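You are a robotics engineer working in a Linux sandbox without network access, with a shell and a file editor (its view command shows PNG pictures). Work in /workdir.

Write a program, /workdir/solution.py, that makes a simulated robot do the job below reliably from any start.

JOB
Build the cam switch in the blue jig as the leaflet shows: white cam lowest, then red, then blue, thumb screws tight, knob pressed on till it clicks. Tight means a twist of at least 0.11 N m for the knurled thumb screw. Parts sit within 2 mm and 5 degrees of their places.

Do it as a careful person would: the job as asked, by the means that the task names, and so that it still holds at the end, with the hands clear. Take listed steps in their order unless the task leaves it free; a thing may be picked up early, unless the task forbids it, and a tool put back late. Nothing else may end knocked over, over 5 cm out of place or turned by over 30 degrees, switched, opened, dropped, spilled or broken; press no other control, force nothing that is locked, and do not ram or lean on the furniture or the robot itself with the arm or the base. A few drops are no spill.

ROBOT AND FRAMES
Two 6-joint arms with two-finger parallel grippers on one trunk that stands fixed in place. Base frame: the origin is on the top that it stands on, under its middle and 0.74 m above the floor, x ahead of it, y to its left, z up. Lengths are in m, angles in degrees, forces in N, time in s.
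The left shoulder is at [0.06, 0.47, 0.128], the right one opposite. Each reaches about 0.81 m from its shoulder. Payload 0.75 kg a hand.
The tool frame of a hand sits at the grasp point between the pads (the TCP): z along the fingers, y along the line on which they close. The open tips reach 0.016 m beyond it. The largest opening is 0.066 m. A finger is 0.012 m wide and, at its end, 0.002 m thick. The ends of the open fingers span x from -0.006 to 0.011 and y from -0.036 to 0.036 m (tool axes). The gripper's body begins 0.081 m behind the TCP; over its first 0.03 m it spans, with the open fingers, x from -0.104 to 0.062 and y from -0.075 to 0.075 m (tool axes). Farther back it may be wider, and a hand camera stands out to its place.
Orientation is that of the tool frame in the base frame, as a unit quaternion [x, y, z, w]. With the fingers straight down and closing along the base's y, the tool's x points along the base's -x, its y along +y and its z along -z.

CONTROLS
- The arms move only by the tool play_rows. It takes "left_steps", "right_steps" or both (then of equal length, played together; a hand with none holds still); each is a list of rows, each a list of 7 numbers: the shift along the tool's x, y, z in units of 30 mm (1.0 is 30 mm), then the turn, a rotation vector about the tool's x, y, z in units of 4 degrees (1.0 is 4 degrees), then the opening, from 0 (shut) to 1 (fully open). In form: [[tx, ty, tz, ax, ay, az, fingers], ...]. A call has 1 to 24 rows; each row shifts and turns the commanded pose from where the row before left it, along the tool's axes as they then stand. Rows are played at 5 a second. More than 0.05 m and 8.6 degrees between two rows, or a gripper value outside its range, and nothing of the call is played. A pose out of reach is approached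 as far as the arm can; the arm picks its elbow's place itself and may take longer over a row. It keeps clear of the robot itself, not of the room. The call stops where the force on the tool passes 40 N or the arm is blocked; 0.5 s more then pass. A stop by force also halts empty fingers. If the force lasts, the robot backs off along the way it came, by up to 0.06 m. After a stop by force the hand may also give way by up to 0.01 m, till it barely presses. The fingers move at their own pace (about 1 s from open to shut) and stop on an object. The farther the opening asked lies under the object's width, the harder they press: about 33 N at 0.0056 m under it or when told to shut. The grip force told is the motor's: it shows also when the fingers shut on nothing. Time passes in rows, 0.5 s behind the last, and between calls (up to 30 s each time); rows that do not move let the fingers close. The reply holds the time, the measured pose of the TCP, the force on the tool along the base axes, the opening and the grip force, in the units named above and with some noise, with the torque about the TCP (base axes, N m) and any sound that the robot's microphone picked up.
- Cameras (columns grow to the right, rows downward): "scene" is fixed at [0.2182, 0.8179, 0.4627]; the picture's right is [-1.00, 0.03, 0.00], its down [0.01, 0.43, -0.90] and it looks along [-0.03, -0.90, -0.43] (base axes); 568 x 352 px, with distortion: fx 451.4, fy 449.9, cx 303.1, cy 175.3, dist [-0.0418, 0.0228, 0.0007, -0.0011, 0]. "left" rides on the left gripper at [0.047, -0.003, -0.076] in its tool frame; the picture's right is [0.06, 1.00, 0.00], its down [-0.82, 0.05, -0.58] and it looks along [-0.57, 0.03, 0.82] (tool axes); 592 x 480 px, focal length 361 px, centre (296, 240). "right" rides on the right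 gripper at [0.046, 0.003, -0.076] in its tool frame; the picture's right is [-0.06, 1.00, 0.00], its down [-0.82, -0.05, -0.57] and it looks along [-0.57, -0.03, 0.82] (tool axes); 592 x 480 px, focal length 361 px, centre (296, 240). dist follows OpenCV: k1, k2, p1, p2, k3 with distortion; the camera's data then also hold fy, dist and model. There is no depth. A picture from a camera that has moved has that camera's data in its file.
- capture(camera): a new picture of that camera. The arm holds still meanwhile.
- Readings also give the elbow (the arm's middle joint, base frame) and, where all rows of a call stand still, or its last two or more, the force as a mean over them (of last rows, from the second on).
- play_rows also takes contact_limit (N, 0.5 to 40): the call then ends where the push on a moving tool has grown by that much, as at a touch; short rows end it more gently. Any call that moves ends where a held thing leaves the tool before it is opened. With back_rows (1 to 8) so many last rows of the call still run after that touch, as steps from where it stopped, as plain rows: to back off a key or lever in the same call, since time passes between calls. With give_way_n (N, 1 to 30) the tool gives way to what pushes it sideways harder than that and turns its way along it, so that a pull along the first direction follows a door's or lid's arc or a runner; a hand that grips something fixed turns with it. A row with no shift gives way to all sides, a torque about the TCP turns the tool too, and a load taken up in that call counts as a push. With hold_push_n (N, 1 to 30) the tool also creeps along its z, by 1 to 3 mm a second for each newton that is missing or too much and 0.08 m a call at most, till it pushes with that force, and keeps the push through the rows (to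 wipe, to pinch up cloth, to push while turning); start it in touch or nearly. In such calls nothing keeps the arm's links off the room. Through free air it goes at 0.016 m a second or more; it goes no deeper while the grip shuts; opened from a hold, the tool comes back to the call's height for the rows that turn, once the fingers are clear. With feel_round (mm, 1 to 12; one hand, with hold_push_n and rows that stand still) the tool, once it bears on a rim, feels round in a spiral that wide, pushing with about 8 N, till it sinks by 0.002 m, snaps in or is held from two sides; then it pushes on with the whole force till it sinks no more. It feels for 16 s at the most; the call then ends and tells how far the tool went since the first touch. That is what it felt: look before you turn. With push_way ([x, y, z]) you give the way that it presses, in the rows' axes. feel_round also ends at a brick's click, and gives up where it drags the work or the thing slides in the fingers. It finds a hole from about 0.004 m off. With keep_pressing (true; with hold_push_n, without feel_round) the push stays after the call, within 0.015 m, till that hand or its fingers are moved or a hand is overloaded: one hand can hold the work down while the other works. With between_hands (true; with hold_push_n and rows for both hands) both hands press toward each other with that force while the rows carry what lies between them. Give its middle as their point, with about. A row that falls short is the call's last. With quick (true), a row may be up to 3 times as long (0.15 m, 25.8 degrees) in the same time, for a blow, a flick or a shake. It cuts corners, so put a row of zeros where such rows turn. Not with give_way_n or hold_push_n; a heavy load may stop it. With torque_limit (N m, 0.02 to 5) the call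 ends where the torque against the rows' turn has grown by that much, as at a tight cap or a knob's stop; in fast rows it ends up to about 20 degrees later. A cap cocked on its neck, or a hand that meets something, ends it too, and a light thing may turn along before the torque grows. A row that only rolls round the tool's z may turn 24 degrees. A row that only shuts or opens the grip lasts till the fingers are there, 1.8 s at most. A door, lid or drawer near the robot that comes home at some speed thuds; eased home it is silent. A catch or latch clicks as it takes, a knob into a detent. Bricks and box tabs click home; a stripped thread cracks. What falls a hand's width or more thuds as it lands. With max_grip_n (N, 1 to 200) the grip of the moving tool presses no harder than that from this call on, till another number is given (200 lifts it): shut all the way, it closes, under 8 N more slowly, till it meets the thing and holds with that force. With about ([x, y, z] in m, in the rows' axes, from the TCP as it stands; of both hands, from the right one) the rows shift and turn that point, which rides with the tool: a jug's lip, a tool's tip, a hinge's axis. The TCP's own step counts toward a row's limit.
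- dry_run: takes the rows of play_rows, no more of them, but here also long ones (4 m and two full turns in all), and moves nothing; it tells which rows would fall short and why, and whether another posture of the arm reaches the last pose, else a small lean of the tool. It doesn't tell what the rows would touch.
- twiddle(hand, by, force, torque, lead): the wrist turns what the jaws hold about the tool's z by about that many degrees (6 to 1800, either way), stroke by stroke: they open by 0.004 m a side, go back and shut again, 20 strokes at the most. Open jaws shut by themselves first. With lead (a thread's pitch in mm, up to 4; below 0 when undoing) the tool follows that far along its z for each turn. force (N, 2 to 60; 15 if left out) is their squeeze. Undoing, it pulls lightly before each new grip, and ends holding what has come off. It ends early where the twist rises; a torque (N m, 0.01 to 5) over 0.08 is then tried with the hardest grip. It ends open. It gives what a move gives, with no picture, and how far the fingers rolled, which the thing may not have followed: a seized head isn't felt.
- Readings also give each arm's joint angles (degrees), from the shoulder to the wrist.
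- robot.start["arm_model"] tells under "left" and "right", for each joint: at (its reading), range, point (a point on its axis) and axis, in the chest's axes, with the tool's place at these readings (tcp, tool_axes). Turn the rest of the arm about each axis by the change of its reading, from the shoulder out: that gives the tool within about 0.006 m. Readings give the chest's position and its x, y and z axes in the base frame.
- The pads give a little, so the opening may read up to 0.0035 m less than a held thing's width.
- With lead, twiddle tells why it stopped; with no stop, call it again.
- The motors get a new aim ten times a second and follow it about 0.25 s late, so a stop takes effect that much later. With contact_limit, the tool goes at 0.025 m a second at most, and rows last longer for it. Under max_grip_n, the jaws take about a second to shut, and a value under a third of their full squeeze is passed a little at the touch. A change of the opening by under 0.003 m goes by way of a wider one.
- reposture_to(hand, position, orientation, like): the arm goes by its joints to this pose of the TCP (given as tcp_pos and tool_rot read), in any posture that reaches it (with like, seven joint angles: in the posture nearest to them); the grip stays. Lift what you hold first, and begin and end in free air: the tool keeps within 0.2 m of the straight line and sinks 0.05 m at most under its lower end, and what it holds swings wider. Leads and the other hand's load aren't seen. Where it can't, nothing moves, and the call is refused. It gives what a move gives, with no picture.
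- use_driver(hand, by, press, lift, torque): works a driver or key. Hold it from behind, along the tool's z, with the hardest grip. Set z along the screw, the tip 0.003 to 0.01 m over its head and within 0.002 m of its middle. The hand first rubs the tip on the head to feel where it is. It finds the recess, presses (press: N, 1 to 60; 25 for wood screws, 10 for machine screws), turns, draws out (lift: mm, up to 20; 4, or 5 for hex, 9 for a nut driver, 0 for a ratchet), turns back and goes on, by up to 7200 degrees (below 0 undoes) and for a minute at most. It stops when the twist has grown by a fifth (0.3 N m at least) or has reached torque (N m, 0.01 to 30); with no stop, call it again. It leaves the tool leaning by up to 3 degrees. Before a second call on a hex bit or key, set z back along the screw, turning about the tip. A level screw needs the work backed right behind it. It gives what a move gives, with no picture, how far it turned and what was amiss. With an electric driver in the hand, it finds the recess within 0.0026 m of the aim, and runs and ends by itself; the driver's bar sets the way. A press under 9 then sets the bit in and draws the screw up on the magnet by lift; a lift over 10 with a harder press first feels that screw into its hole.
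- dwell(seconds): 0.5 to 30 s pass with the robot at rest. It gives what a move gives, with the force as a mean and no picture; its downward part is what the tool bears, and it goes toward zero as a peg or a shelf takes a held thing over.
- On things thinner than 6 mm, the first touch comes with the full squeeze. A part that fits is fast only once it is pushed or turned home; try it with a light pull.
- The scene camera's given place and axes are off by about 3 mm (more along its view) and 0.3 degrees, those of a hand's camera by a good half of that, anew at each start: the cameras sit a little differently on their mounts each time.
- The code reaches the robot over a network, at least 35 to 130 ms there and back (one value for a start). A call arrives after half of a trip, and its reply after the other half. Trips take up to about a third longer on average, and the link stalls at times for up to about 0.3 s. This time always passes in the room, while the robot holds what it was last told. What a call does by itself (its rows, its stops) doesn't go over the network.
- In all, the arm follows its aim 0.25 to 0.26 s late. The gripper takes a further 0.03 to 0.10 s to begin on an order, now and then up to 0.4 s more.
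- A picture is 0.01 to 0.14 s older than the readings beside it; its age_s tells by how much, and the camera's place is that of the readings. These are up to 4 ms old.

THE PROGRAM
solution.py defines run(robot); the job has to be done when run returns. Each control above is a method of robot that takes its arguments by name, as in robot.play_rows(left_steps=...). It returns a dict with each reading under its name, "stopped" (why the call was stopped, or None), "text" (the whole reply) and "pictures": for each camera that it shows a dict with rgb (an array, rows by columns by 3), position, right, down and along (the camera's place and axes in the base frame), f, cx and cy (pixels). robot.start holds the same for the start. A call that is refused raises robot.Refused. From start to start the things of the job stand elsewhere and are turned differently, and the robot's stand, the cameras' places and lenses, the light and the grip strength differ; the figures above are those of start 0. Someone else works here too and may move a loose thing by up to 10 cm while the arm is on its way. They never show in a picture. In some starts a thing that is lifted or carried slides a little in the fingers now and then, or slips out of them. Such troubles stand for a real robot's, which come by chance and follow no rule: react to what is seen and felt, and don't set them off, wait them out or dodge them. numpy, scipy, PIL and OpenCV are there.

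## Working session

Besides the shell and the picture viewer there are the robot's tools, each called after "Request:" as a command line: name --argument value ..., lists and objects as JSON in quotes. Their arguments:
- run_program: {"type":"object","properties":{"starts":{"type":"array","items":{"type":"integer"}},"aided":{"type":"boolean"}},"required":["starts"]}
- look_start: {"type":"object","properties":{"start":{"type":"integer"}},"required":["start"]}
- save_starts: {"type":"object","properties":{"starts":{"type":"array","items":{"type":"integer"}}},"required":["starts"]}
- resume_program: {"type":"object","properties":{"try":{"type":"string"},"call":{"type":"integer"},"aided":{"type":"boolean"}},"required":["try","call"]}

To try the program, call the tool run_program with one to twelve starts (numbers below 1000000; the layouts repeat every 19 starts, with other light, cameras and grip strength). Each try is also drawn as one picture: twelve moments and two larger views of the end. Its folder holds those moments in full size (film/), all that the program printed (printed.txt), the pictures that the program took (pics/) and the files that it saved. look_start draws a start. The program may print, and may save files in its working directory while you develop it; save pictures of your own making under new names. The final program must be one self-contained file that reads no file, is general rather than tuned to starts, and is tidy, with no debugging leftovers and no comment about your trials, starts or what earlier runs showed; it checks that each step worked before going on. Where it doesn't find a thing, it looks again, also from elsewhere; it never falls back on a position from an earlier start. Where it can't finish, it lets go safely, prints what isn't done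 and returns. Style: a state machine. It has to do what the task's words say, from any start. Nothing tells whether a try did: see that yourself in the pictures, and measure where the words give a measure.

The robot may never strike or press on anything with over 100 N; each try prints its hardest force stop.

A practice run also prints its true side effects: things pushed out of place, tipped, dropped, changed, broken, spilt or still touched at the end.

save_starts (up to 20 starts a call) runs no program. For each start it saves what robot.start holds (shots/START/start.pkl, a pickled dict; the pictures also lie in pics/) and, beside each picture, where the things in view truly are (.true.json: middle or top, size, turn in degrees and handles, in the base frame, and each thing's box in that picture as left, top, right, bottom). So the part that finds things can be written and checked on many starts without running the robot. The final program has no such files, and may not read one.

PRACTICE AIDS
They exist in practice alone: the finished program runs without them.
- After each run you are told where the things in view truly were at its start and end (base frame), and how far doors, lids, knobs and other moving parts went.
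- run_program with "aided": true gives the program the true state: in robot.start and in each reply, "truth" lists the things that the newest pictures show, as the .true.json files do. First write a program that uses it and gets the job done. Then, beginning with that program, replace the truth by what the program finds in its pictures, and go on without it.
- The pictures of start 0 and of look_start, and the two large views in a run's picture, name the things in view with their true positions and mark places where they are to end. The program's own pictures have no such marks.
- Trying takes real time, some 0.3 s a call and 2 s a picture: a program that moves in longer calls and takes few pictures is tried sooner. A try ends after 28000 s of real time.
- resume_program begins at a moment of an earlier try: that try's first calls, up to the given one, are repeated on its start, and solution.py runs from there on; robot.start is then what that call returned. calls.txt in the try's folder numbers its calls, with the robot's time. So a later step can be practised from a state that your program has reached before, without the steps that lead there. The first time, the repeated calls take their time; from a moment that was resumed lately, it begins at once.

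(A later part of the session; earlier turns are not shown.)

View /workdir/v/a.png

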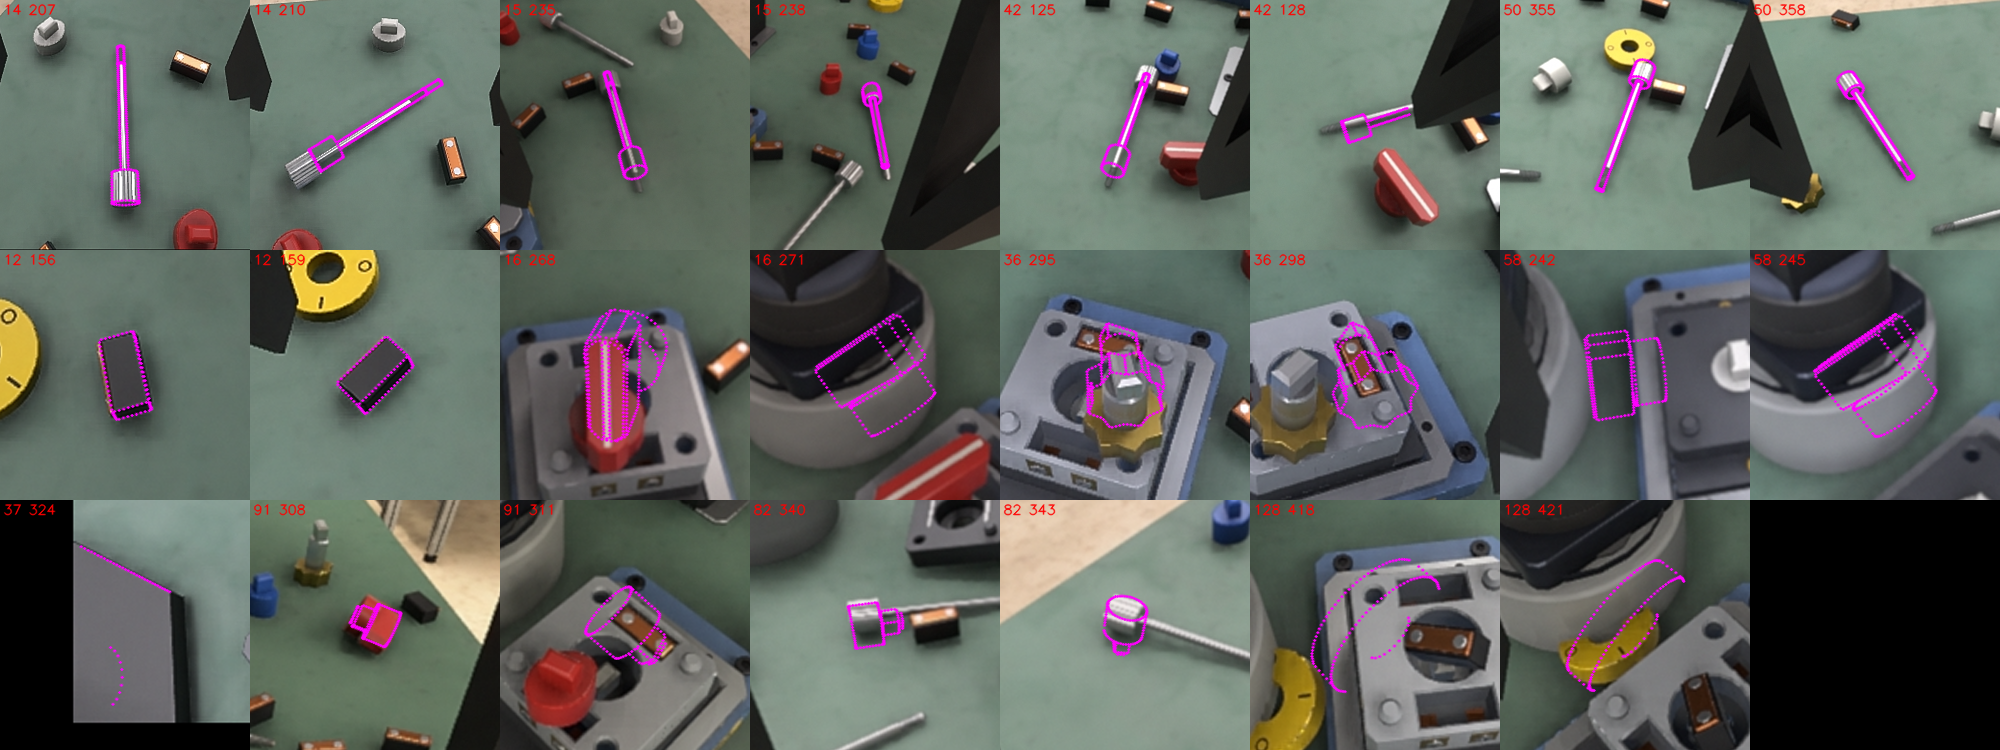

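```bash
cd /workdir && ls && wc -l src/*.py
```

```text
_a.py
_b.py
_b2.py
_c.py
_e.py
_p.py
_r.py
an.py
build.py
crop.py
da.out
da.pkl
da.py
dd.py
dev.py
drops.pkl
dropx.py
ed.py
exp
keep_022.py
keep_023.py
mont.py
odd.py
pics
plot.py
pmodels.py
refit.py
runs
shapefit.py
shots
sk.py
solution.py
src
src_022
src_023
src_025
st.py
start0
tools.py
v
   250 src/arm.py
   105 src/astray.py
   236 src/bench.py
    56 src/devtools.py
   167 src/find.py
   218 src/geom.py
   731 src/job.py
    38 src/kin.py
    74 src/model.py
    96 src/parts.py
   239 src/room.py
   165 src/track.py
  2375 total
```

```bash
cd /workdir && cat src/astray.py && cat da.py && cat _a.py
```

```text
# ---------------------------------------------------------------- finding a part that has fallen

CORES = {'foot': 13, 'deck': 10, 'housing': 8, 'plate': 6, 'bridge': 7.5, 'white cam': 13, 'red cam': 13, 'blue cam': 13,
         'star wheel': 21, 'dial ring': 5.5, 'knob': 17, 'screw': 94}
ASKEW = np.array([10, 10, 10, 0.2, 0.2, 0.2])
BETWEEN_VIEWS = np.diag([0.7, 0.7, 0.7, 0.007, 0.007, 0.007]) ** 2


def undersides_of(name):
    """The directions, in a part's own frame, that point down in the ways that it can rest on the table."""
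    shape, downs = SHAPES[name], []
    middle, planes = shape.filling.mean(0), ConvexHull(shape.corners).equations
    heights = -(planes[:, :3] @ middle + planes[:, 3])
    for k in np.argsort(heights):
        down = planes[k, :3]
        stable = (planes[:, :3] @ (middle + heights[k] * down) + planes[:, 3]).max() < 0.3
        if stable and all(max(down @ other, down * (-1, -1, 1) @ other) < 0.8 for other in downs):
            downs.append(down)
    return downs


def lying(name, rotation):
    """The pose of a part that lies so on the table, with its core over the origin."""
    return SHAPES[name].grounded(pose(rotation=rotation) @ pose(-CORES[name] * Z))


@lru_cache(maxsize=None)
def rests_of(name):
    """Poses in which a part may have come to lie: on any of its sides, or leaning on something."""
    step = 4 if name == 'screw' else 10 if name in LARGE else 15
    downs = undersides_of(name)[:1 if name == 'screw' else None]
    turns = [rotation_of(Z * heading) @ rotation_of(turn_between(down, -Z)) for down in downs
             for heading in np.radians(np.arange(0, 360 if abs(down[2]) < 0.9 else KINDS[name].period, step))]
    for tip, ways in [] if name == 'screw' else [(13, 6), (27, 10)] if name in LARGE else [(25, 6)]:
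        turns += [rotation_of(np.radians(tip) * np.array([np.cos(way), np.sin(way), 0])) @ rotation_of(Z * heading)
                  for way in np.arange(ways) * 2 * np.pi / ways for heading in np.radians(np.arange(0, KINDS[name].period, step))]
    return [lying(name, turn) for turn in turns]


def unexplained(view, scene):
    """The view without the pixels that lie on the edges of known things."""
    marks = np.zeros(view.free.shape, np.uint8)
    for name, place in scene:
        points = visible_edges(view, [(SHAPES[name], np.eye(4))], view.place(place))[0]
        columns, rows = np.round(view.project(carry(view.place(place), points))).astype(int).T
        marks[rows, columns] = 1
    rest = copy(view)
    rest.free = view.free & (cv2.dilate(marks, np.ones((5, 5))) == 0)
    return rest


def fit_astray(view, name, place, spread, scene, start=None):
    members, guess = [(SHAPES[name], np.eye(4))], view.place(place)
    blockers = [(SHAPES[other], view.place(there)) for other, there in scene if math.dist(there[:2, 3], place[:2, 3]) < 110]
    start = slide(view, members, guess, 10, blockers)[1] if start is None else start
    fit = fit_edges(view, members, guess, spread, blockers, (7, 4), start)
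    return fit_edges(view, members, guess, spread, blockers, (5, 3, 2), fit.place)


def worth(view, rest, name, fit, scene):
    """How surely a fit is a fallen part: it has edges of its own and the right colour, and is in nothing else."""
    shape, place = SHAPES[name], view.camera() @ fit.place
    body = carry(place, shape.filling[::7])
    pixels = view.project(carry(fit.place, shape.filling[::7]))
    pixels = pixels[view.shows(pixels)]
    if fit.score < 0.55 or len(pixels) < 0.6 * len(body) or (body[:, 2] < -1).mean() > 0.2:
        return 0.0
    coloured, table = (view.sample(view.colours[colour].astype(np.float32), pixels).mean() for colour in (KINDS[name].colour, 'table'))
    inside = sum(SHAPES[other].contains(carry(inverse(there), body)).mean() for other, there in scene
                 if math.dist(there[:2, 3], place[:2, 3]) < 130)
    own = fit_edges(rest, [(shape, np.eye(4))], fit.place, np.full(6, 1e-4), (), (2,))
    return max(0.0, min(own.score, fit.score) - 0.5) * own.count * (coloured > 0.5 and table < 0.3 and inside < 0.25)


def fallen_in(view, name, scene, supports):
    """Where a view may show a part lying on the table or on one of the supports, the likeliest first."""
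    members, kind, rest = [(SHAPES[name], np.eye(4))], KINDS[name], unexplained(view, scene)
    taken = np.any([view.silhouette(SHAPES[other], view.place(there), 2) for other, there in scene], 0)
    spots = [(pose((*seed, 0)), 0.8 * kind.radius) for seed in seeds_of(view, kind, taken)[:4]] + supports
    found = []
    for spot, radius in spots:
        if not view.faces(spot):
            continue
        reach = int(radius * view.focal / view.place(spot)[2, 3]) + 2
        tries = sorted((slide(rest, members, view.place(spot @ place), reach) for place in rests_of(name)), key=lambda tried: -tried[0])
        for _, start in tries[:10]:
            fit = fit_astray(view, name, view.camera() @ start, ASKEW, scene, start)
            found.append((worth(view, rest, name, fit, scene), view.camera() @ fit.place))
    return [place for value, place in sorted(found, key=lambda entry: -entry[0]) if value][:6]


def agreed(views, name, guesses, scene):
    """The pose that two views both bear out, refined from the best of some guesses; or None."""
    rests, found = [unexplained(view, scene) for view in views], []
    for place in guesses:
        spread, values = ASKEW, [0, 0]
        for k in (0, 1, 0, 1):
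            fit = fit_astray(views[k], name, place, spread, scene)
            place, values[k] = views[k].camera() @ fit.place, worth(views[k], rests[k], name, fit, scene)
            spread = np.linalg.inv(4 * np.linalg.inv(fit.information) + BETWEEN_VIEWS)
        found.append((math.prod(values), place))
    value, place = max(found, key=lambda entry: entry[0])
    note('agreed', name, value ** 0.5, place)  #dev
    return place if value > 10 ** 2 else None
"""da.py [ids]: offline search for the fallen parts of drops.pkl"""
from an import *
import time,an
from multiprocessing import Pool
K=pickle.load(open('drops.pkl','rb'))
def work(ids):
    out=[]; fallen=[]; N,C=load(K[ids[0]]['run'])
    for i in ids:
        c=K[i]; name=c['name']; t=time.process_time(); V=[view_of(c['run'],N,k) for k in c['views']]
        new=[p for n,p,_ in c['after'] if n==name and all(math.dist(p[:2,3],q[:2,3])>15 for m,q,_ in c['before'] if m==name)]
        if new and name!='screw': out.append((i,'up',new[0],0,0,crop(V[0],[(SHAPES[name],I)],V[0].place(new[0]),200,w=150,text=f'{i} UP'))); continue
        stack=[('jig',c['jig'])]+[(n,c['jig']@p) for n,p in c['built']]
        scene=stack+[(n,p) for n,p,_ in c['after']]+fallen
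        sup=[(pose((*p[:2,3],p[2,3]+min(SHAPES[n].high[2],20))),SHAPES[n].high[0]+5) for n,p in stack[-1:]+stack[:1]+scene[len(stack):] if n not in('screw','holder') and math.dist(p[:2,3],c['at'][:2])<SHAPES[n].high[0]+45]
        res=None; L=[]; an.note=lambda *a:L.append(a)
        for k,v in enumerate(V):
            g=fallen_in(v,name,scene,sup)
            if g:
                o=[w for w in V if w is not v and w.faces(g[0])]
                for w in o:
                    res=agreed([v,w],name,g,scene)
                    if res is not None: break
                if res is not None: break
        if res is not None:
            fallen.append((name,res)); im=np.hstack([crop(u,[(SHAPES[name],I)],u.place(res),200,text=f'{i} {name} {L[-1][2]:.0f}' if u is v else f'v{k} t{tip_of(res):.0f} z{carry(res,SHAPES[name].corners)[:,2].min():.0f}') for u in (v,w)])
        else:
            im=cv2.resize(cv2.rotate(V[0].rgb[...,::-1],cv2.ROTATE_180),(247,200),interpolation=cv2.INTER_AREA); cv2.putText(im,f'{i} {name} NONE',(3,14),0,.45,(0,0,255),1,cv2.LINE_AA)
        out.append((i,'found' if res is not None else 'none',res,L[-1][2] if L else 0,time.process_time()-t,im))
    return out
if __name__=='__main__':
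    ids=[int(a) for a in sys.argv[1:]] or range(len(K)); runs=sorted({K[i]['run'] for i in ids})
    R=sum(Pool(2).map(work,[[i for i in ids if K[i]['run']==r] for r in runs],1),[]); pickle.dump(R,open('da.pkl','wb'))
    for name in CORES:
        line=''
        for i,w,p,val,t,_ in R:
            c=K[i]; T=c['truth']
            if c['name']!=name or w=='up': continue
            line+=f" {i}{c['mode'][0]}:"+('--' if p is None else f'{val:.0f}')
            if p is not None and T:
                S=SHAPES[name]; line+=f"({np.linalg.norm(carry(p,(S.low+S.high)/2)-1000*np.array(T['centre'])):.0f},{tip_of(p)-T.get('tilt',0):.0f})"
        if line: print(name,line)
    print('time',np.mean([r[4] for r in R if r[1]!='up']),max(r[4] for r in R))
    ims=[np.pad(r[5],((0,0),(0,400-r[5].shape[1]),(0,0))) for r in R if r[1]!='up']
    for k in range(0,len(ims),30): sheet(ims[k:k+30],5,f'v/d{k//30}.png')
from an import *
K=pickle.load(open('drops.pkl','rb')); ims=[]
def parts(view,rest,name,fit,scene):
    shape, place = SHAPES[name], view.camera() @ fit.place
    body = carry(place, shape.filling[::7]); pixels = view.project(carry(fit.place, shape.filling[::7])); pixels = pixels[view.shows(pixels)]
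    if not len(pixels): return 'out'
    coloured, table = (view.sample(view.colours[colour].astype(np.float32), pixels).mean() for colour in (KINDS[name].colour, 'table'))
    inside = sum(SHAPES[other].contains(carry(inverse(there), body)).mean() for other, there in scene)
    own = fit_edges(rest, [(shape, np.eye(4))], fit.place, np.full(6, 1e-4), (), (2,))
    return f's{fit.score:.2f}/{fit.count:.0f} own{own.score:.2f}/{own.count:.0f} vis{len(pixels)/len(body):.2f} under{(body[:,2]<-1).mean():.2f} col{coloured:.2f} tab{table:.2f} in{inside:.2f} tip{tip_of(place):.0f}'
for i in map(int,sys.argv[1:]):
    c=K[i]; name=c['name']; N,C=load(c['run'])
    stack=[('jig',c['jig'])]+[(n,c['jig']@p) for n,p in c['built']]; scene=stack+[(n,p) for n,p,_ in c['after']]
    sup=[(pose((*p[:2,3],p[2,3]+KINDS[n].height+4)),SHAPES[n].high[0]+5) for n,p in stack[-1:] if c['mode']=='stack']
    for k in c['views'][:2]:
        view=view_of(c['run'],N,k); members, kind, rest = [(SHAPES[name], np.eye(4))], KINDS[name], unexplained(view, scene)
        taken = np.any([view.silhouette(SHAPES[other], view.place(there), 2) for other, there in scene], 0); F=[]
        for spot,radius in [(pose((*seed, 0)), 0.8 * kind.radius) for seed in seeds_of(view, kind, taken)[:4]]+sup:
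            reach = int(radius * view.focal / view.place(spot)[2, 3]) + 2
            tries = sorted((slide(rest, members, view.place(spot @ place), reach) for place in rests_of(name)), key=lambda tried: -tried[0])
            fit=best_of(fit_astray(view, name, view.camera() @ start, ASKEW, scene, start) for _,start in tries[:10])
            F.append((fit.score*(fit.count>40),fit,spot[:3,3],tries[0][0]))
        F.sort(key=lambda f:-f[0])
        for _,fit,s,t in F[:2]: print(i,name,k,s.round(),f'{t:.2f}',parts(view,rest,name,fit,scene))
        if F: ims.append(crop(view,members,F[0][1].place,250,w=260 if name=='screw' else 150,text=f'{i} {k}'))
sheet(ims,8)
```

```bash
cd /workdir && cat src/geom.py src/model.py src/track.py
```

```text
import math
from collections import namedtuple
from copy import copy
from functools import cached_property, lru_cache
from itertools import chain, product

import cv2
import numpy as np
from scipy.spatial import ConvexHull, cKDTree
from scipy.spatial.transform import Rotation

# ---------------------------------------------------------------- poses (mm, 4 x 4)

X, Y, Z = np.eye(3)


def pose(position=(0, 0, 0), rotation=None):
    matrix = np.eye(4)
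    matrix[:3, 3] = position
    if rotation is not None:
        matrix[:3, :3] = rotation
    return matrix


def rotation_of(vector):
    x, y, z = map(float, vector)
    angle = math.sqrt(x * x + y * y + z * z) + 1e-30
    cross = np.array([[0, -z, y], [z, 0, -x], [-y, x, 0]]) / angle
    return np.eye(3) + math.sin(angle) * cross + (1 - math.cos(angle)) * cross @ cross


def vector_of(rotation):
    return Rotation.from_matrix(rotation).as_rotvec()


def upright(position, yaw=0.0):
    return pose(position, rotation_of((0, 0, yaw)))


def inverse(matrix):
    back = matrix[:3, :3].T
    return pose(-back @ matrix[:3, 3], back)


def carry(matrix, points):
    return np.asarray(points, float) @ matrix[:3, :3].T + matrix[:3, 3]


def nudged(matrix, step):
    """The pose shifted and turned along its own axes."""
    return matrix @ pose(step[:3], rotation_of(step[3:]))


def gap(start, end):
    """The shift and turn from one pose to another, along the first one's axes."""
    between = inverse(start) @ end
    return np.r_[between[:3, 3], vector_of(between[:3, :3])]


def yaw_of(matrix):
    return np.arctan2(matrix[1, 0], matrix[0, 0])


def levelled(matrix, height=0.0):
    return upright((matrix[0, 3], matrix[1, 3], height), yaw_of(matrix))


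def raised(place, by):
    return pose((0, 0, by)) @ place


def tip_of(place):
    """By how many degrees a pose is tipped from upright."""
    return math.degrees(math.acos(np.clip(place[2, 2], -1, 1)))


def turn_between(start, end):
    """The shortest turn from one direction to another."""
    axis = np.cross(start, end)
    return (unit(axis) if np.linalg.norm(axis) > 1e-6 else X) * np.arccos(np.clip(start @ end, -1, 1))


def wrap(angle, period=2 * np.pi):
    return (angle + period / 2) % period - period / 2


def unit(vectors):
    return vectors / np.maximum(np.linalg.norm(vectors, axis=-1, keepdims=True), 1e-12)


# ---------------------------------------------------------------- shapes


def box(half_x, half_y, cut=0.0):
    """A rectangle's outline; its corners may be cut, each by its own length."""
    corners = []
    for k, (sx, sy) in enumerate(((1, 1), (-1, 1), (-1, -1), (1, -1))):
        length = np.broadcast_to(cut, 4)[k]
        ends = [(sx * half_x, sy * (half_y - length)), (sx * (half_x - length), sy * half_y)]
        corners += ends[::sx * sy] if length else ends[:1]
    return np.array(corners, float)


def oval(a, b=None, turn=0.0):
    angles = np.arange(24) * np.pi / 12
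    points = np.c_[a * np.cos(angles), (b or a) * np.sin(angles)]
    return points @ rotation_of((0, 0, np.radians(turn)))[:2, :2].T


class Block:
    """An outline swept through levels of (height, inset): a solid, a hole or, with one level, a mark."""

    def __init__(self, outline, levels, at=(0, 0), hole=False, faint=(), core=None):
        along = unit(np.roll(outline, -1, 0) - outline)
        inward = np.c_[-along[:, 1], along[:, 0]]
        before = np.roll(inward, 1, 0)
        mitre = (inward + before) / (1 + (inward * before).sum(1))[:, None]
        self.rings = np.array([np.c_[outline + at + inset * mitre, np.full(len(outline), z)] for z, inset in levels])
        self.hole, self.faint, self.round = hole, faint, len(outline) >= 24
        rise = self.rings[1:] - self.rings[:-1]
        self.normals = unit(np.cross(np.c_[along, np.zeros(len(along))], rise))
        self.core = core

    def edges(self):
        """Rows of start, end, the two faces' normals, and whether it shows only as an outline."""
        up = np.tile([0.0, 0.0, 1.0], (self.rings.shape[1], 1))
        walls = list(-self.normals if self.hole else self.normals)
        faces = [up] + walls + [up] if self.hole or not walls else [-up] + walls + [up]
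        rows = []
        for k, ring in enumerate(self.rings):
            if k not in self.faint:
                rows.append(np.c_[ring, np.roll(ring, -1, 0), faces[k], faces[k + 1], np.zeros(len(ring))])
        for k, wall in enumerate(walls):
            if self.rings[k + 1, 0, 2] - self.rings[k, 0, 2] > 2.5 and not (self.hole and self.round):
                rows.append(np.c_[self.rings[k], self.rings[k + 1], wall, np.roll(wall, 1, 0),
                                  np.full(len(wall), self.round)])
        return np.vstack(rows) if rows else np.zeros((0, 13))

    def volumes(self):
        """Convex pieces, each as the planes that bound it."""
        if self.core is not None:
            return self.core.volumes()

        def piece(first, last):
            normals = self.normals[first:last].reshape(-1, 3)
            offsets = (normals * self.rings[first:last].reshape(-1, 3)).sum(1)
            caps = [[0, 0, -1, -self.rings[first, 0, 2]], [0, 0, 1, self.rings[last, 0, 2]]]
            return np.vstack([np.c_[normals, offsets], caps])

        count = len(self.normals)
        return [piece(k, k + 1) for k in range(count)] if self.hole else [piece(0, count)][:count]


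def passage(planes, origins, rays, margin):
    """Where along each ray a convex piece begins and ends."""
    slope = planes[:, :3] @ rays.T + 1e-11
    cut = (planes[:, 3:] + margin - planes[:, :3] @ origins.T) / slope
    return np.where(slope < 0, cut, 0.0).max(0), np.where(slope > 0, cut, 1.0).min(0)


class Shape:
    """A part's blocks, with points along its edges."""

    def __init__(self, blocks, spacing=1.5):
        self.blocks = [b for b in blocks if not b.hole and len(b.rings) > 1]
        self.solids = [v for b in self.blocks for v in b.volumes()]
        self.holes = [v for b in blocks if b.hole for v in b.volumes()]
        self.corners = np.vstack([b.rings.reshape(-1, 3) for b in blocks])
        self.low, self.high = self.corners.min(0), self.corners.max(0)
        self.bounds = np.c_[np.vstack([np.eye(3), -np.eye(3)]), np.r_[self.high, -self.low]]
        edges = np.vstack([b.edges() for b in blocks])
        lengths = np.linalg.norm(edges[:, 3:6] - edges[:, :3], axis=1)
        counts = np.maximum(1, np.round(lengths / spacing)).astype(int)
        share = np.concatenate([(np.arange(n) + 0.5) / n for n in counts])[:, None]
        rows = np.repeat(edges, counts, 0)
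        self.points = rows[:, :3] * (1 - share) + rows[:, 3:6] * share
        self.tangents = unit(rows[:, 3:6] - rows[:, :3])
        self.weights = np.repeat(np.minimum(1, lengths / counts / spacing), counts)
        self.faces = rows[:, 6:12].reshape(-1, 2, 3)
        self.limb = rows[:, 12] > 0

    def contains(self, points):
        solid, hole = (sum((points @ planes[:, :3].T < planes[:, 3]).all(1) for planes in pieces) > 0
                       for pieces in (self.solids, self.holes))
        return solid > hole

    def grounded(self, place):
        """The pose raised or lowered till the shape touches the table."""
        return raised(place, -carry(place, self.corners)[:, 2].min())

    @cached_property
    def filling(self):
        """Points spread evenly through its body."""
        points = np.array(list(product(*(np.linspace(low, high, 33)[1::2] for low, high in zip(self.low, self.high)))))
        return points[self.contains(points)]

    def hides(self, points, eye):
        """Which points it hides from the eye (both in its own frame)."""
        hidden = np.zeros(len(points), bool)
        begin, end = passage(self.bounds, points, eye - points, 0.0)
        near = np.flatnonzero(begin < end)
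        if not len(near):
            return hidden
        origins, rays = points[near], eye - points[near]
        voids = [passage(planes, origins, rays, 0.08) for planes in self.holes]
        for planes in self.solids:
            begin, end = passage(planes, origins, rays, -0.04)
            for _ in range(3):
                for first, last in voids:
                    begin = np.where((first <= begin) & (last > begin), last, begin)
            hidden[near[begin < end]] = True
        return hidden

    def facing(self, eye):
        """The numbers of the edge points that show toward the eye."""
        cosines = np.einsum('nkj,nj->nk', self.faces, unit(eye - self.points))
        front = np.flatnonzero(np.where(self.limb, cosines.prod(1) < 0, cosines.max(1) > 0.03))
        return front[~self.hides(self.points[front], eye)]


class ArmModel:
    """Where a tool truly is for its joint readings: joint offsets, sag and a shift of the shoulder."""
    SPREAD = np.r_[np.radians([1, 0.6, 0.6, 2.2, 1.5, 2.5, 0.3, 0.5, 0.3, 0.6]), 2, 2, 2]

    def __init__(self, side):
        self.shoulder = np.array([60.0, 470.0 * side, 128.0])
        self.errors = np.zeros(13)

    def moments(self, joints):
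        """How hard gravity turns each joint, on a scale of about one."""
        tool, points, axes = links(self.shoulder, joints)
        turning = (np.cross(points[3] + 100 * tool[:3, 2] - points, -Z) * axes).sum(1)
        return turning[1:5] / (300, 300, 100, 100)

    def bend(self, moments):
        return self.errors[:6] + np.r_[0, self.errors[6:10] * moments, 0]

    def links(self, joints, moments=None):
        moments = self.moments(joints) if moments is None else moments
        return links(self.shoulder + self.errors[10:], joints + self.bend(moments))

    def tool(self, joints):
        return self.links(joints)[0]

    def joints(self, tool):
        """The readings at which the tool truly has this pose, or None out of reach."""
        joints = bent = joints_for(self.shoulder + self.errors[10:], tool)
        if bent is None:
            return None
        for _ in range(3):
            joints = bent - self.bend(self.moments(joints))
        return joints if np.all((joints > JOINT_LOW) & (joints < JOINT_HIGH)) else None


class Calibration:
    """Fits both arms' errors so that what they saw lies flat on the table and the jig stays in one place."""
    PLAY = np.radians([0.05, 0.05, 0.05, 0.2, 0.15, 0.2])
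    SLACK = np.diag([0.2, 0.2, 0.3, 0.002, 0.002, 0.002]) ** 2

    def __init__(self, models):
        self.models, self.sightings, self.jig = models, [], None

    def learn(self, view, fit, is_jig=False):
        seen, moments = view.mount @ fit.place, view.model.moments(view.joints)
        self.sightings.append((view.model, view.joints, moments, seen, 4 * np.linalg.inv(fit.information), is_jig))
        if is_jig and self.jig is None:
            self.jig = levelled(view.camera() @ fit.place)

    def solve(self, rounds=2):
        for _ in range(rounds):
            normal = np.diag(np.r_[np.tile(1 / ArmModel.SPREAD ** 2, 2), 1e-6, 1e-6, 1e-2])
            pull = -normal @ np.r_[self.models[0].errors, self.models[1].errors, 0, 0, 0]
            for model, joints, moments, seen, covariance, is_jig in self.sightings:
                tool, points, axes = model.links(joints, moments)
                found = tool @ seen
                rest = self.jig if is_jig else levelled(found)
                back = rest[:3, :3].T
                twists = np.vstack([back @ np.cross(axes, found[:3, 3] - points).T, back @ axes.T])
                jacobian, first = np.zeros((6, 29)), 13 * self.models.index(model)
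                jacobian[:, first:first + 13] = np.c_[twists, twists[:, 1:5] * moments, np.vstack([back, 0 * back])]
                jacobian[:, 26:] = -np.eye(6)[:, [0, 1, 5]]
                rows = slice(0, 6) if is_jig else slice(2, 5)
                noise = covariance + twists * self.PLAY ** 2 @ twists.T + self.SLACK
                miss, jacobian, weight = gap(rest, found)[rows], jacobian[rows], np.linalg.inv(noise[rows, rows])
                weight /= np.sqrt(1 + miss @ weight @ miss / 9)
                normal += jacobian.T @ weight @ jacobian
                pull -= jacobian.T @ weight @ miss
            step = np.linalg.solve(normal, pull)
            for k, model in enumerate(self.models):
                model.errors += step[13 * k:13 * k + 13]
            if self.jig is not None:
                self.jig = nudged(self.jig, [step[26], step[27], 0, 0, 0, step[28]])

# ---------------------------------------------------------------- pictures

MARGIN = 80


class Picture:
    """One camera picture; poses given to it are in the camera's frame."""

    def __init__(self, data):
        self.rgb = np.ascontiguousarray(data['rgb'][..., :3])
        self.tone = cv2.GaussianBlur(self.rgb.astype(np.float32), (0, 0), 0.5)
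        self.focal = float(data['f'])
        self.centre = np.array([data['cx'], data['cy']], float) - 0.5
        self.size = np.array(self.rgb.shape[1::-1])
        axes = np.array([data['right'], data['down'], data['along']], float).T
        self.told = pose(1000 * np.array(data['position'], float), Rotation.from_matrix(axes).as_matrix())
        self.free = np.ones(self.rgb.shape[:2], bool)

    def project(self, points):
        return self.centre + self.focal * points[..., :2] / np.maximum(points[..., 2:], 1.0)

    def rays(self, pixels):
        flat = (np.asarray(pixels, float) - self.centre) / self.focal
        return np.concatenate([flat, np.ones(flat.shape[:-1] + (1,))], -1)

    def shows(self, pixels, border=3):
        inside = ((pixels >= border) & (pixels < self.size - border - 1)).all(-1)
        index = np.clip(np.round(pixels), 0, self.size - 1).astype(int)
        return inside & self.free[index[..., 1], index[..., 0]]

    def sample(self, image, pixels):
        grid = np.ascontiguousarray(pixels.reshape(len(pixels), -1, 2), np.float32)
        values = cv2.remap(image, grid, None, cv2.INTER_LINEAR, borderMode=cv2.BORDER_REPLICATE)
        return values.reshape(pixels.shape[:-1] + image.shape[2:])

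    def crossings(self, pixels, normals, reach):
        """Offsets and strengths of the changes of colour along each normal."""
        steps = np.arange(-reach - 1.5, reach + 1.6, 0.5)
        sideways = normals[:, ::-1] * (-1, 1)
        grid = (pixels[:, None, None] + steps[:, None, None] * normals[:, None, None]
                + np.array([-1.2, 0, 1.2])[:, None] * sideways[:, None, None])
        profile = self.sample(self.tone, grid).mean(2)
        slope = np.sqrt(((profile[:, 3:] - profile[:, :-3]) ** 2).mean(2)) / 1.5
        left, middle, right = slope[:, :-2], slope[:, 1:-1], slope[:, 2:]
        gain = 8 / np.sqrt(profile[:, 2:-3].mean(2) + 8)
        peak = (middle >= left) & (middle > right) & (middle * gain > 1.5)
        offsets = steps[1:-4] + 0.75 + 0.25 * (left - right) / np.minimum(left - 2 * middle + right, -1e-6) * peak
        strengths = np.where(peak, middle * gain, 0.0)
        best = np.argsort(-strengths, 1)[:, :4]
        return np.take_along_axis(offsets, best, 1), np.take_along_axis(strengths, best, 1)


def visible_edges(picture, members, place, blockers=()):
    """Points, tangents and weights of the edges in view of a group of (shape, pose in the group)."""
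    found = []
    placed = [(shape, place @ own) for shape, own in members]
    for (shape, own), (_, seen) in zip(members, placed):
        index = shape.facing(inverse(seen)[:3, 3])
        points = carry(seen, shape.points[index])
        keep = picture.shows(picture.project(points)) & (points[:, 2] > 10)
        index, points = index[keep], points[keep]
        for other, there in placed + list(blockers):
            if there is not seen and len(index):
                back = inverse(there)
                keep = ~other.hides(carry(back, points), back[:3, 3])
                index, points = index[keep], points[keep]
        found.append(np.c_[carry(own, shape.points[index]), shape.tangents[index] @ own[:3, :3].T,
                           shape.weights[index]])
    found = np.vstack(found)
    return found[:, :3], found[:, 3:6], found[:, 6]


def edge_normals(picture, place, points, tangents):
    pixels = picture.project(carry(place, points))
    along = picture.project(carry(place, points + 0.1 * tangents)) - pixels
    return pixels, unit(along)[:, ::-1] * (-1, 1)


def edge_jacobian(picture, place, points, normals):
    """How far each edge point moves along its normal for a nudge of the pose."""
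    seen = carry(place, points)
    depth = seen[:, 2:]
    pull = np.c_[normals, -(normals * seen[:, :2]).sum(1, keepdims=True) / depth] * picture.focal / depth
    pull = pull @ place[:3, :3]
    return np.c_[pull, np.cross(points, pull)]


class Fit:
    """A pose found in a picture, how sure it is, and the share of the expected edges that were there."""

    def __init__(self, place, information, score, count):
        self.place, self.information, self.score, self.count = place, information, score, count


def fit_edges(picture, members, guess, spread, blockers=(), reaches=(8, 4, 2), start=None):
    """Moves a guessed pose till the group's edges lie on the picture's; spread is how far it may be off."""
    prior = np.diag(1 / np.square(spread)) if np.ndim(spread) == 1 else spread
    place, information, score = guess if start is None else start, prior, 0.0
    for stage, reach in enumerate(reaches):
        if stage in (0, len(reaches) - 1):
            points, tangents, weights = visible_edges(picture, members, place, blockers)
        if len(points) < 8:
            return Fit(place, prior, 0.0, 0)
        pixels, normals = edge_normals(picture, place, points, tangents)
        offsets, strengths = picture.crossings(pixels, normals, reach)
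        clear = strengths / (strengths + 6)
        for width in np.geomspace(reach / 1.5, max(0.5, reach / 4), 5):
            moved = ((picture.project(carry(place, points)) - pixels) * normals).sum(1)
            misses = offsets - moved[:, None]
            liking = clear * np.exp(-0.5 * (misses / width) ** 2)
            total = liking.sum(1)
            miss = (liking * misses).sum(1) / (total + 1e-9)
            trust = weights * total / (total + 0.15) / max(1.0, width) ** 2
            jacobian = edge_jacobian(picture, place, points, normals)
            information = jacobian.T @ (jacobian * trust[:, None]) + prior
            place = nudged(place, np.linalg.solve(information, jacobian.T @ (trust * miss) - prior @ gap(guess, place)))
        hit = (np.minimum(1, strengths / 5) * np.exp(-0.5 * (misses / 0.8) ** 2)).max(1)
        score = float(hit @ weights / weights.sum())
    return Fit(place, information, score, float(weights.sum()))


def best_of(fits):
    return max(fits, key=lambda fit: fit.score)


def polished(picture, members, guess, spread, fit, blockers=()):
    """Tries to better a fit from poses tipped a little each way."""
    for _ in range(3):
        better = best_of(fit_edges(picture, members, guess, spread, blockers, (8, 4, 2), nudged(fit.place, [0, 0, 0, a, b, 0]))
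                         for a, b in ((0, 0), (0.06, 0), (-0.06, 0), (0, 0.06), (0, -0.06)))
        if better.score < fit.score + 0.01:
            break
        fit = better
    return fit


@lru_cache(maxsize=1)
def slopes_of(picture):
    """For eight directions, how sharply the colour changes along it, near each pixel."""
    dx = cv2.Sobel(picture.tone, cv2.CV_32F, 1, 0, scale=1 / 8)
    dy = cv2.Sobel(picture.tone, cv2.CV_32F, 0, 1, scale=1 / 8)
    xx, xy, yy = (dx * dx).mean(2), (dx * dy).mean(2), (dy * dy).mean(2)
    size, direction = np.sqrt(xx + yy), 0.5 * np.arctan2(2 * xy, xx - yy)
    size = np.clip((size * 8 / np.sqrt(picture.tone.mean(2) + 8) - 1) / 5, 0, 1) * picture.free
    layers = [np.square(np.square(np.square(np.cos(direction - k * np.pi / 8)))) * size for k in range(8)]
    layers = [cv2.GaussianBlur(cv2.dilate(layer.astype(np.float32), np.ones((3, 3))), (0, 0), 0.8) for layer in layers]
    return np.pad(layers, ((0, 0), (MARGIN, MARGIN), (MARGIN, MARGIN)))


def slide(picture, members, place, radius, blockers=()):
    """The best shift of a group's edges across the picture: its score and the pose turned about the camera."""
    points, tangents, weights = visible_edges(picture, members, place, blockers)
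    if len(points) < 8:
        return 0.0, place
    some = slice(None, None, max(1, len(points) // 150))
    pixels, normals = edge_normals(picture, place, points[some], tangents[some])
    bins = np.round(np.arctan2(normals[:, 1], normals[:, 0]) * 8 / np.pi).astype(int) % 8
    slopes, radius = slopes_of(picture), min(radius, MARGIN)
    votes = np.zeros((2 * radius + 1, 2 * radius + 1), np.float32)
    for (u, v), k, weight in zip(np.round(pixels).astype(int) + MARGIN - radius, bins, weights[some]):
        votes += weight * slopes[k, v:v + 2 * radius + 1, u:u + 2 * radius + 1]
    shift = np.array(np.unravel_index(votes.argmax(), votes.shape))[::-1] - radius
    before, after = unit(picture.rays([pixels.mean(0), pixels.mean(0) + shift]))
    return votes.max() / weights[some].sum(), pose(rotation=rotation_of(np.cross(before, after))) @ place
```

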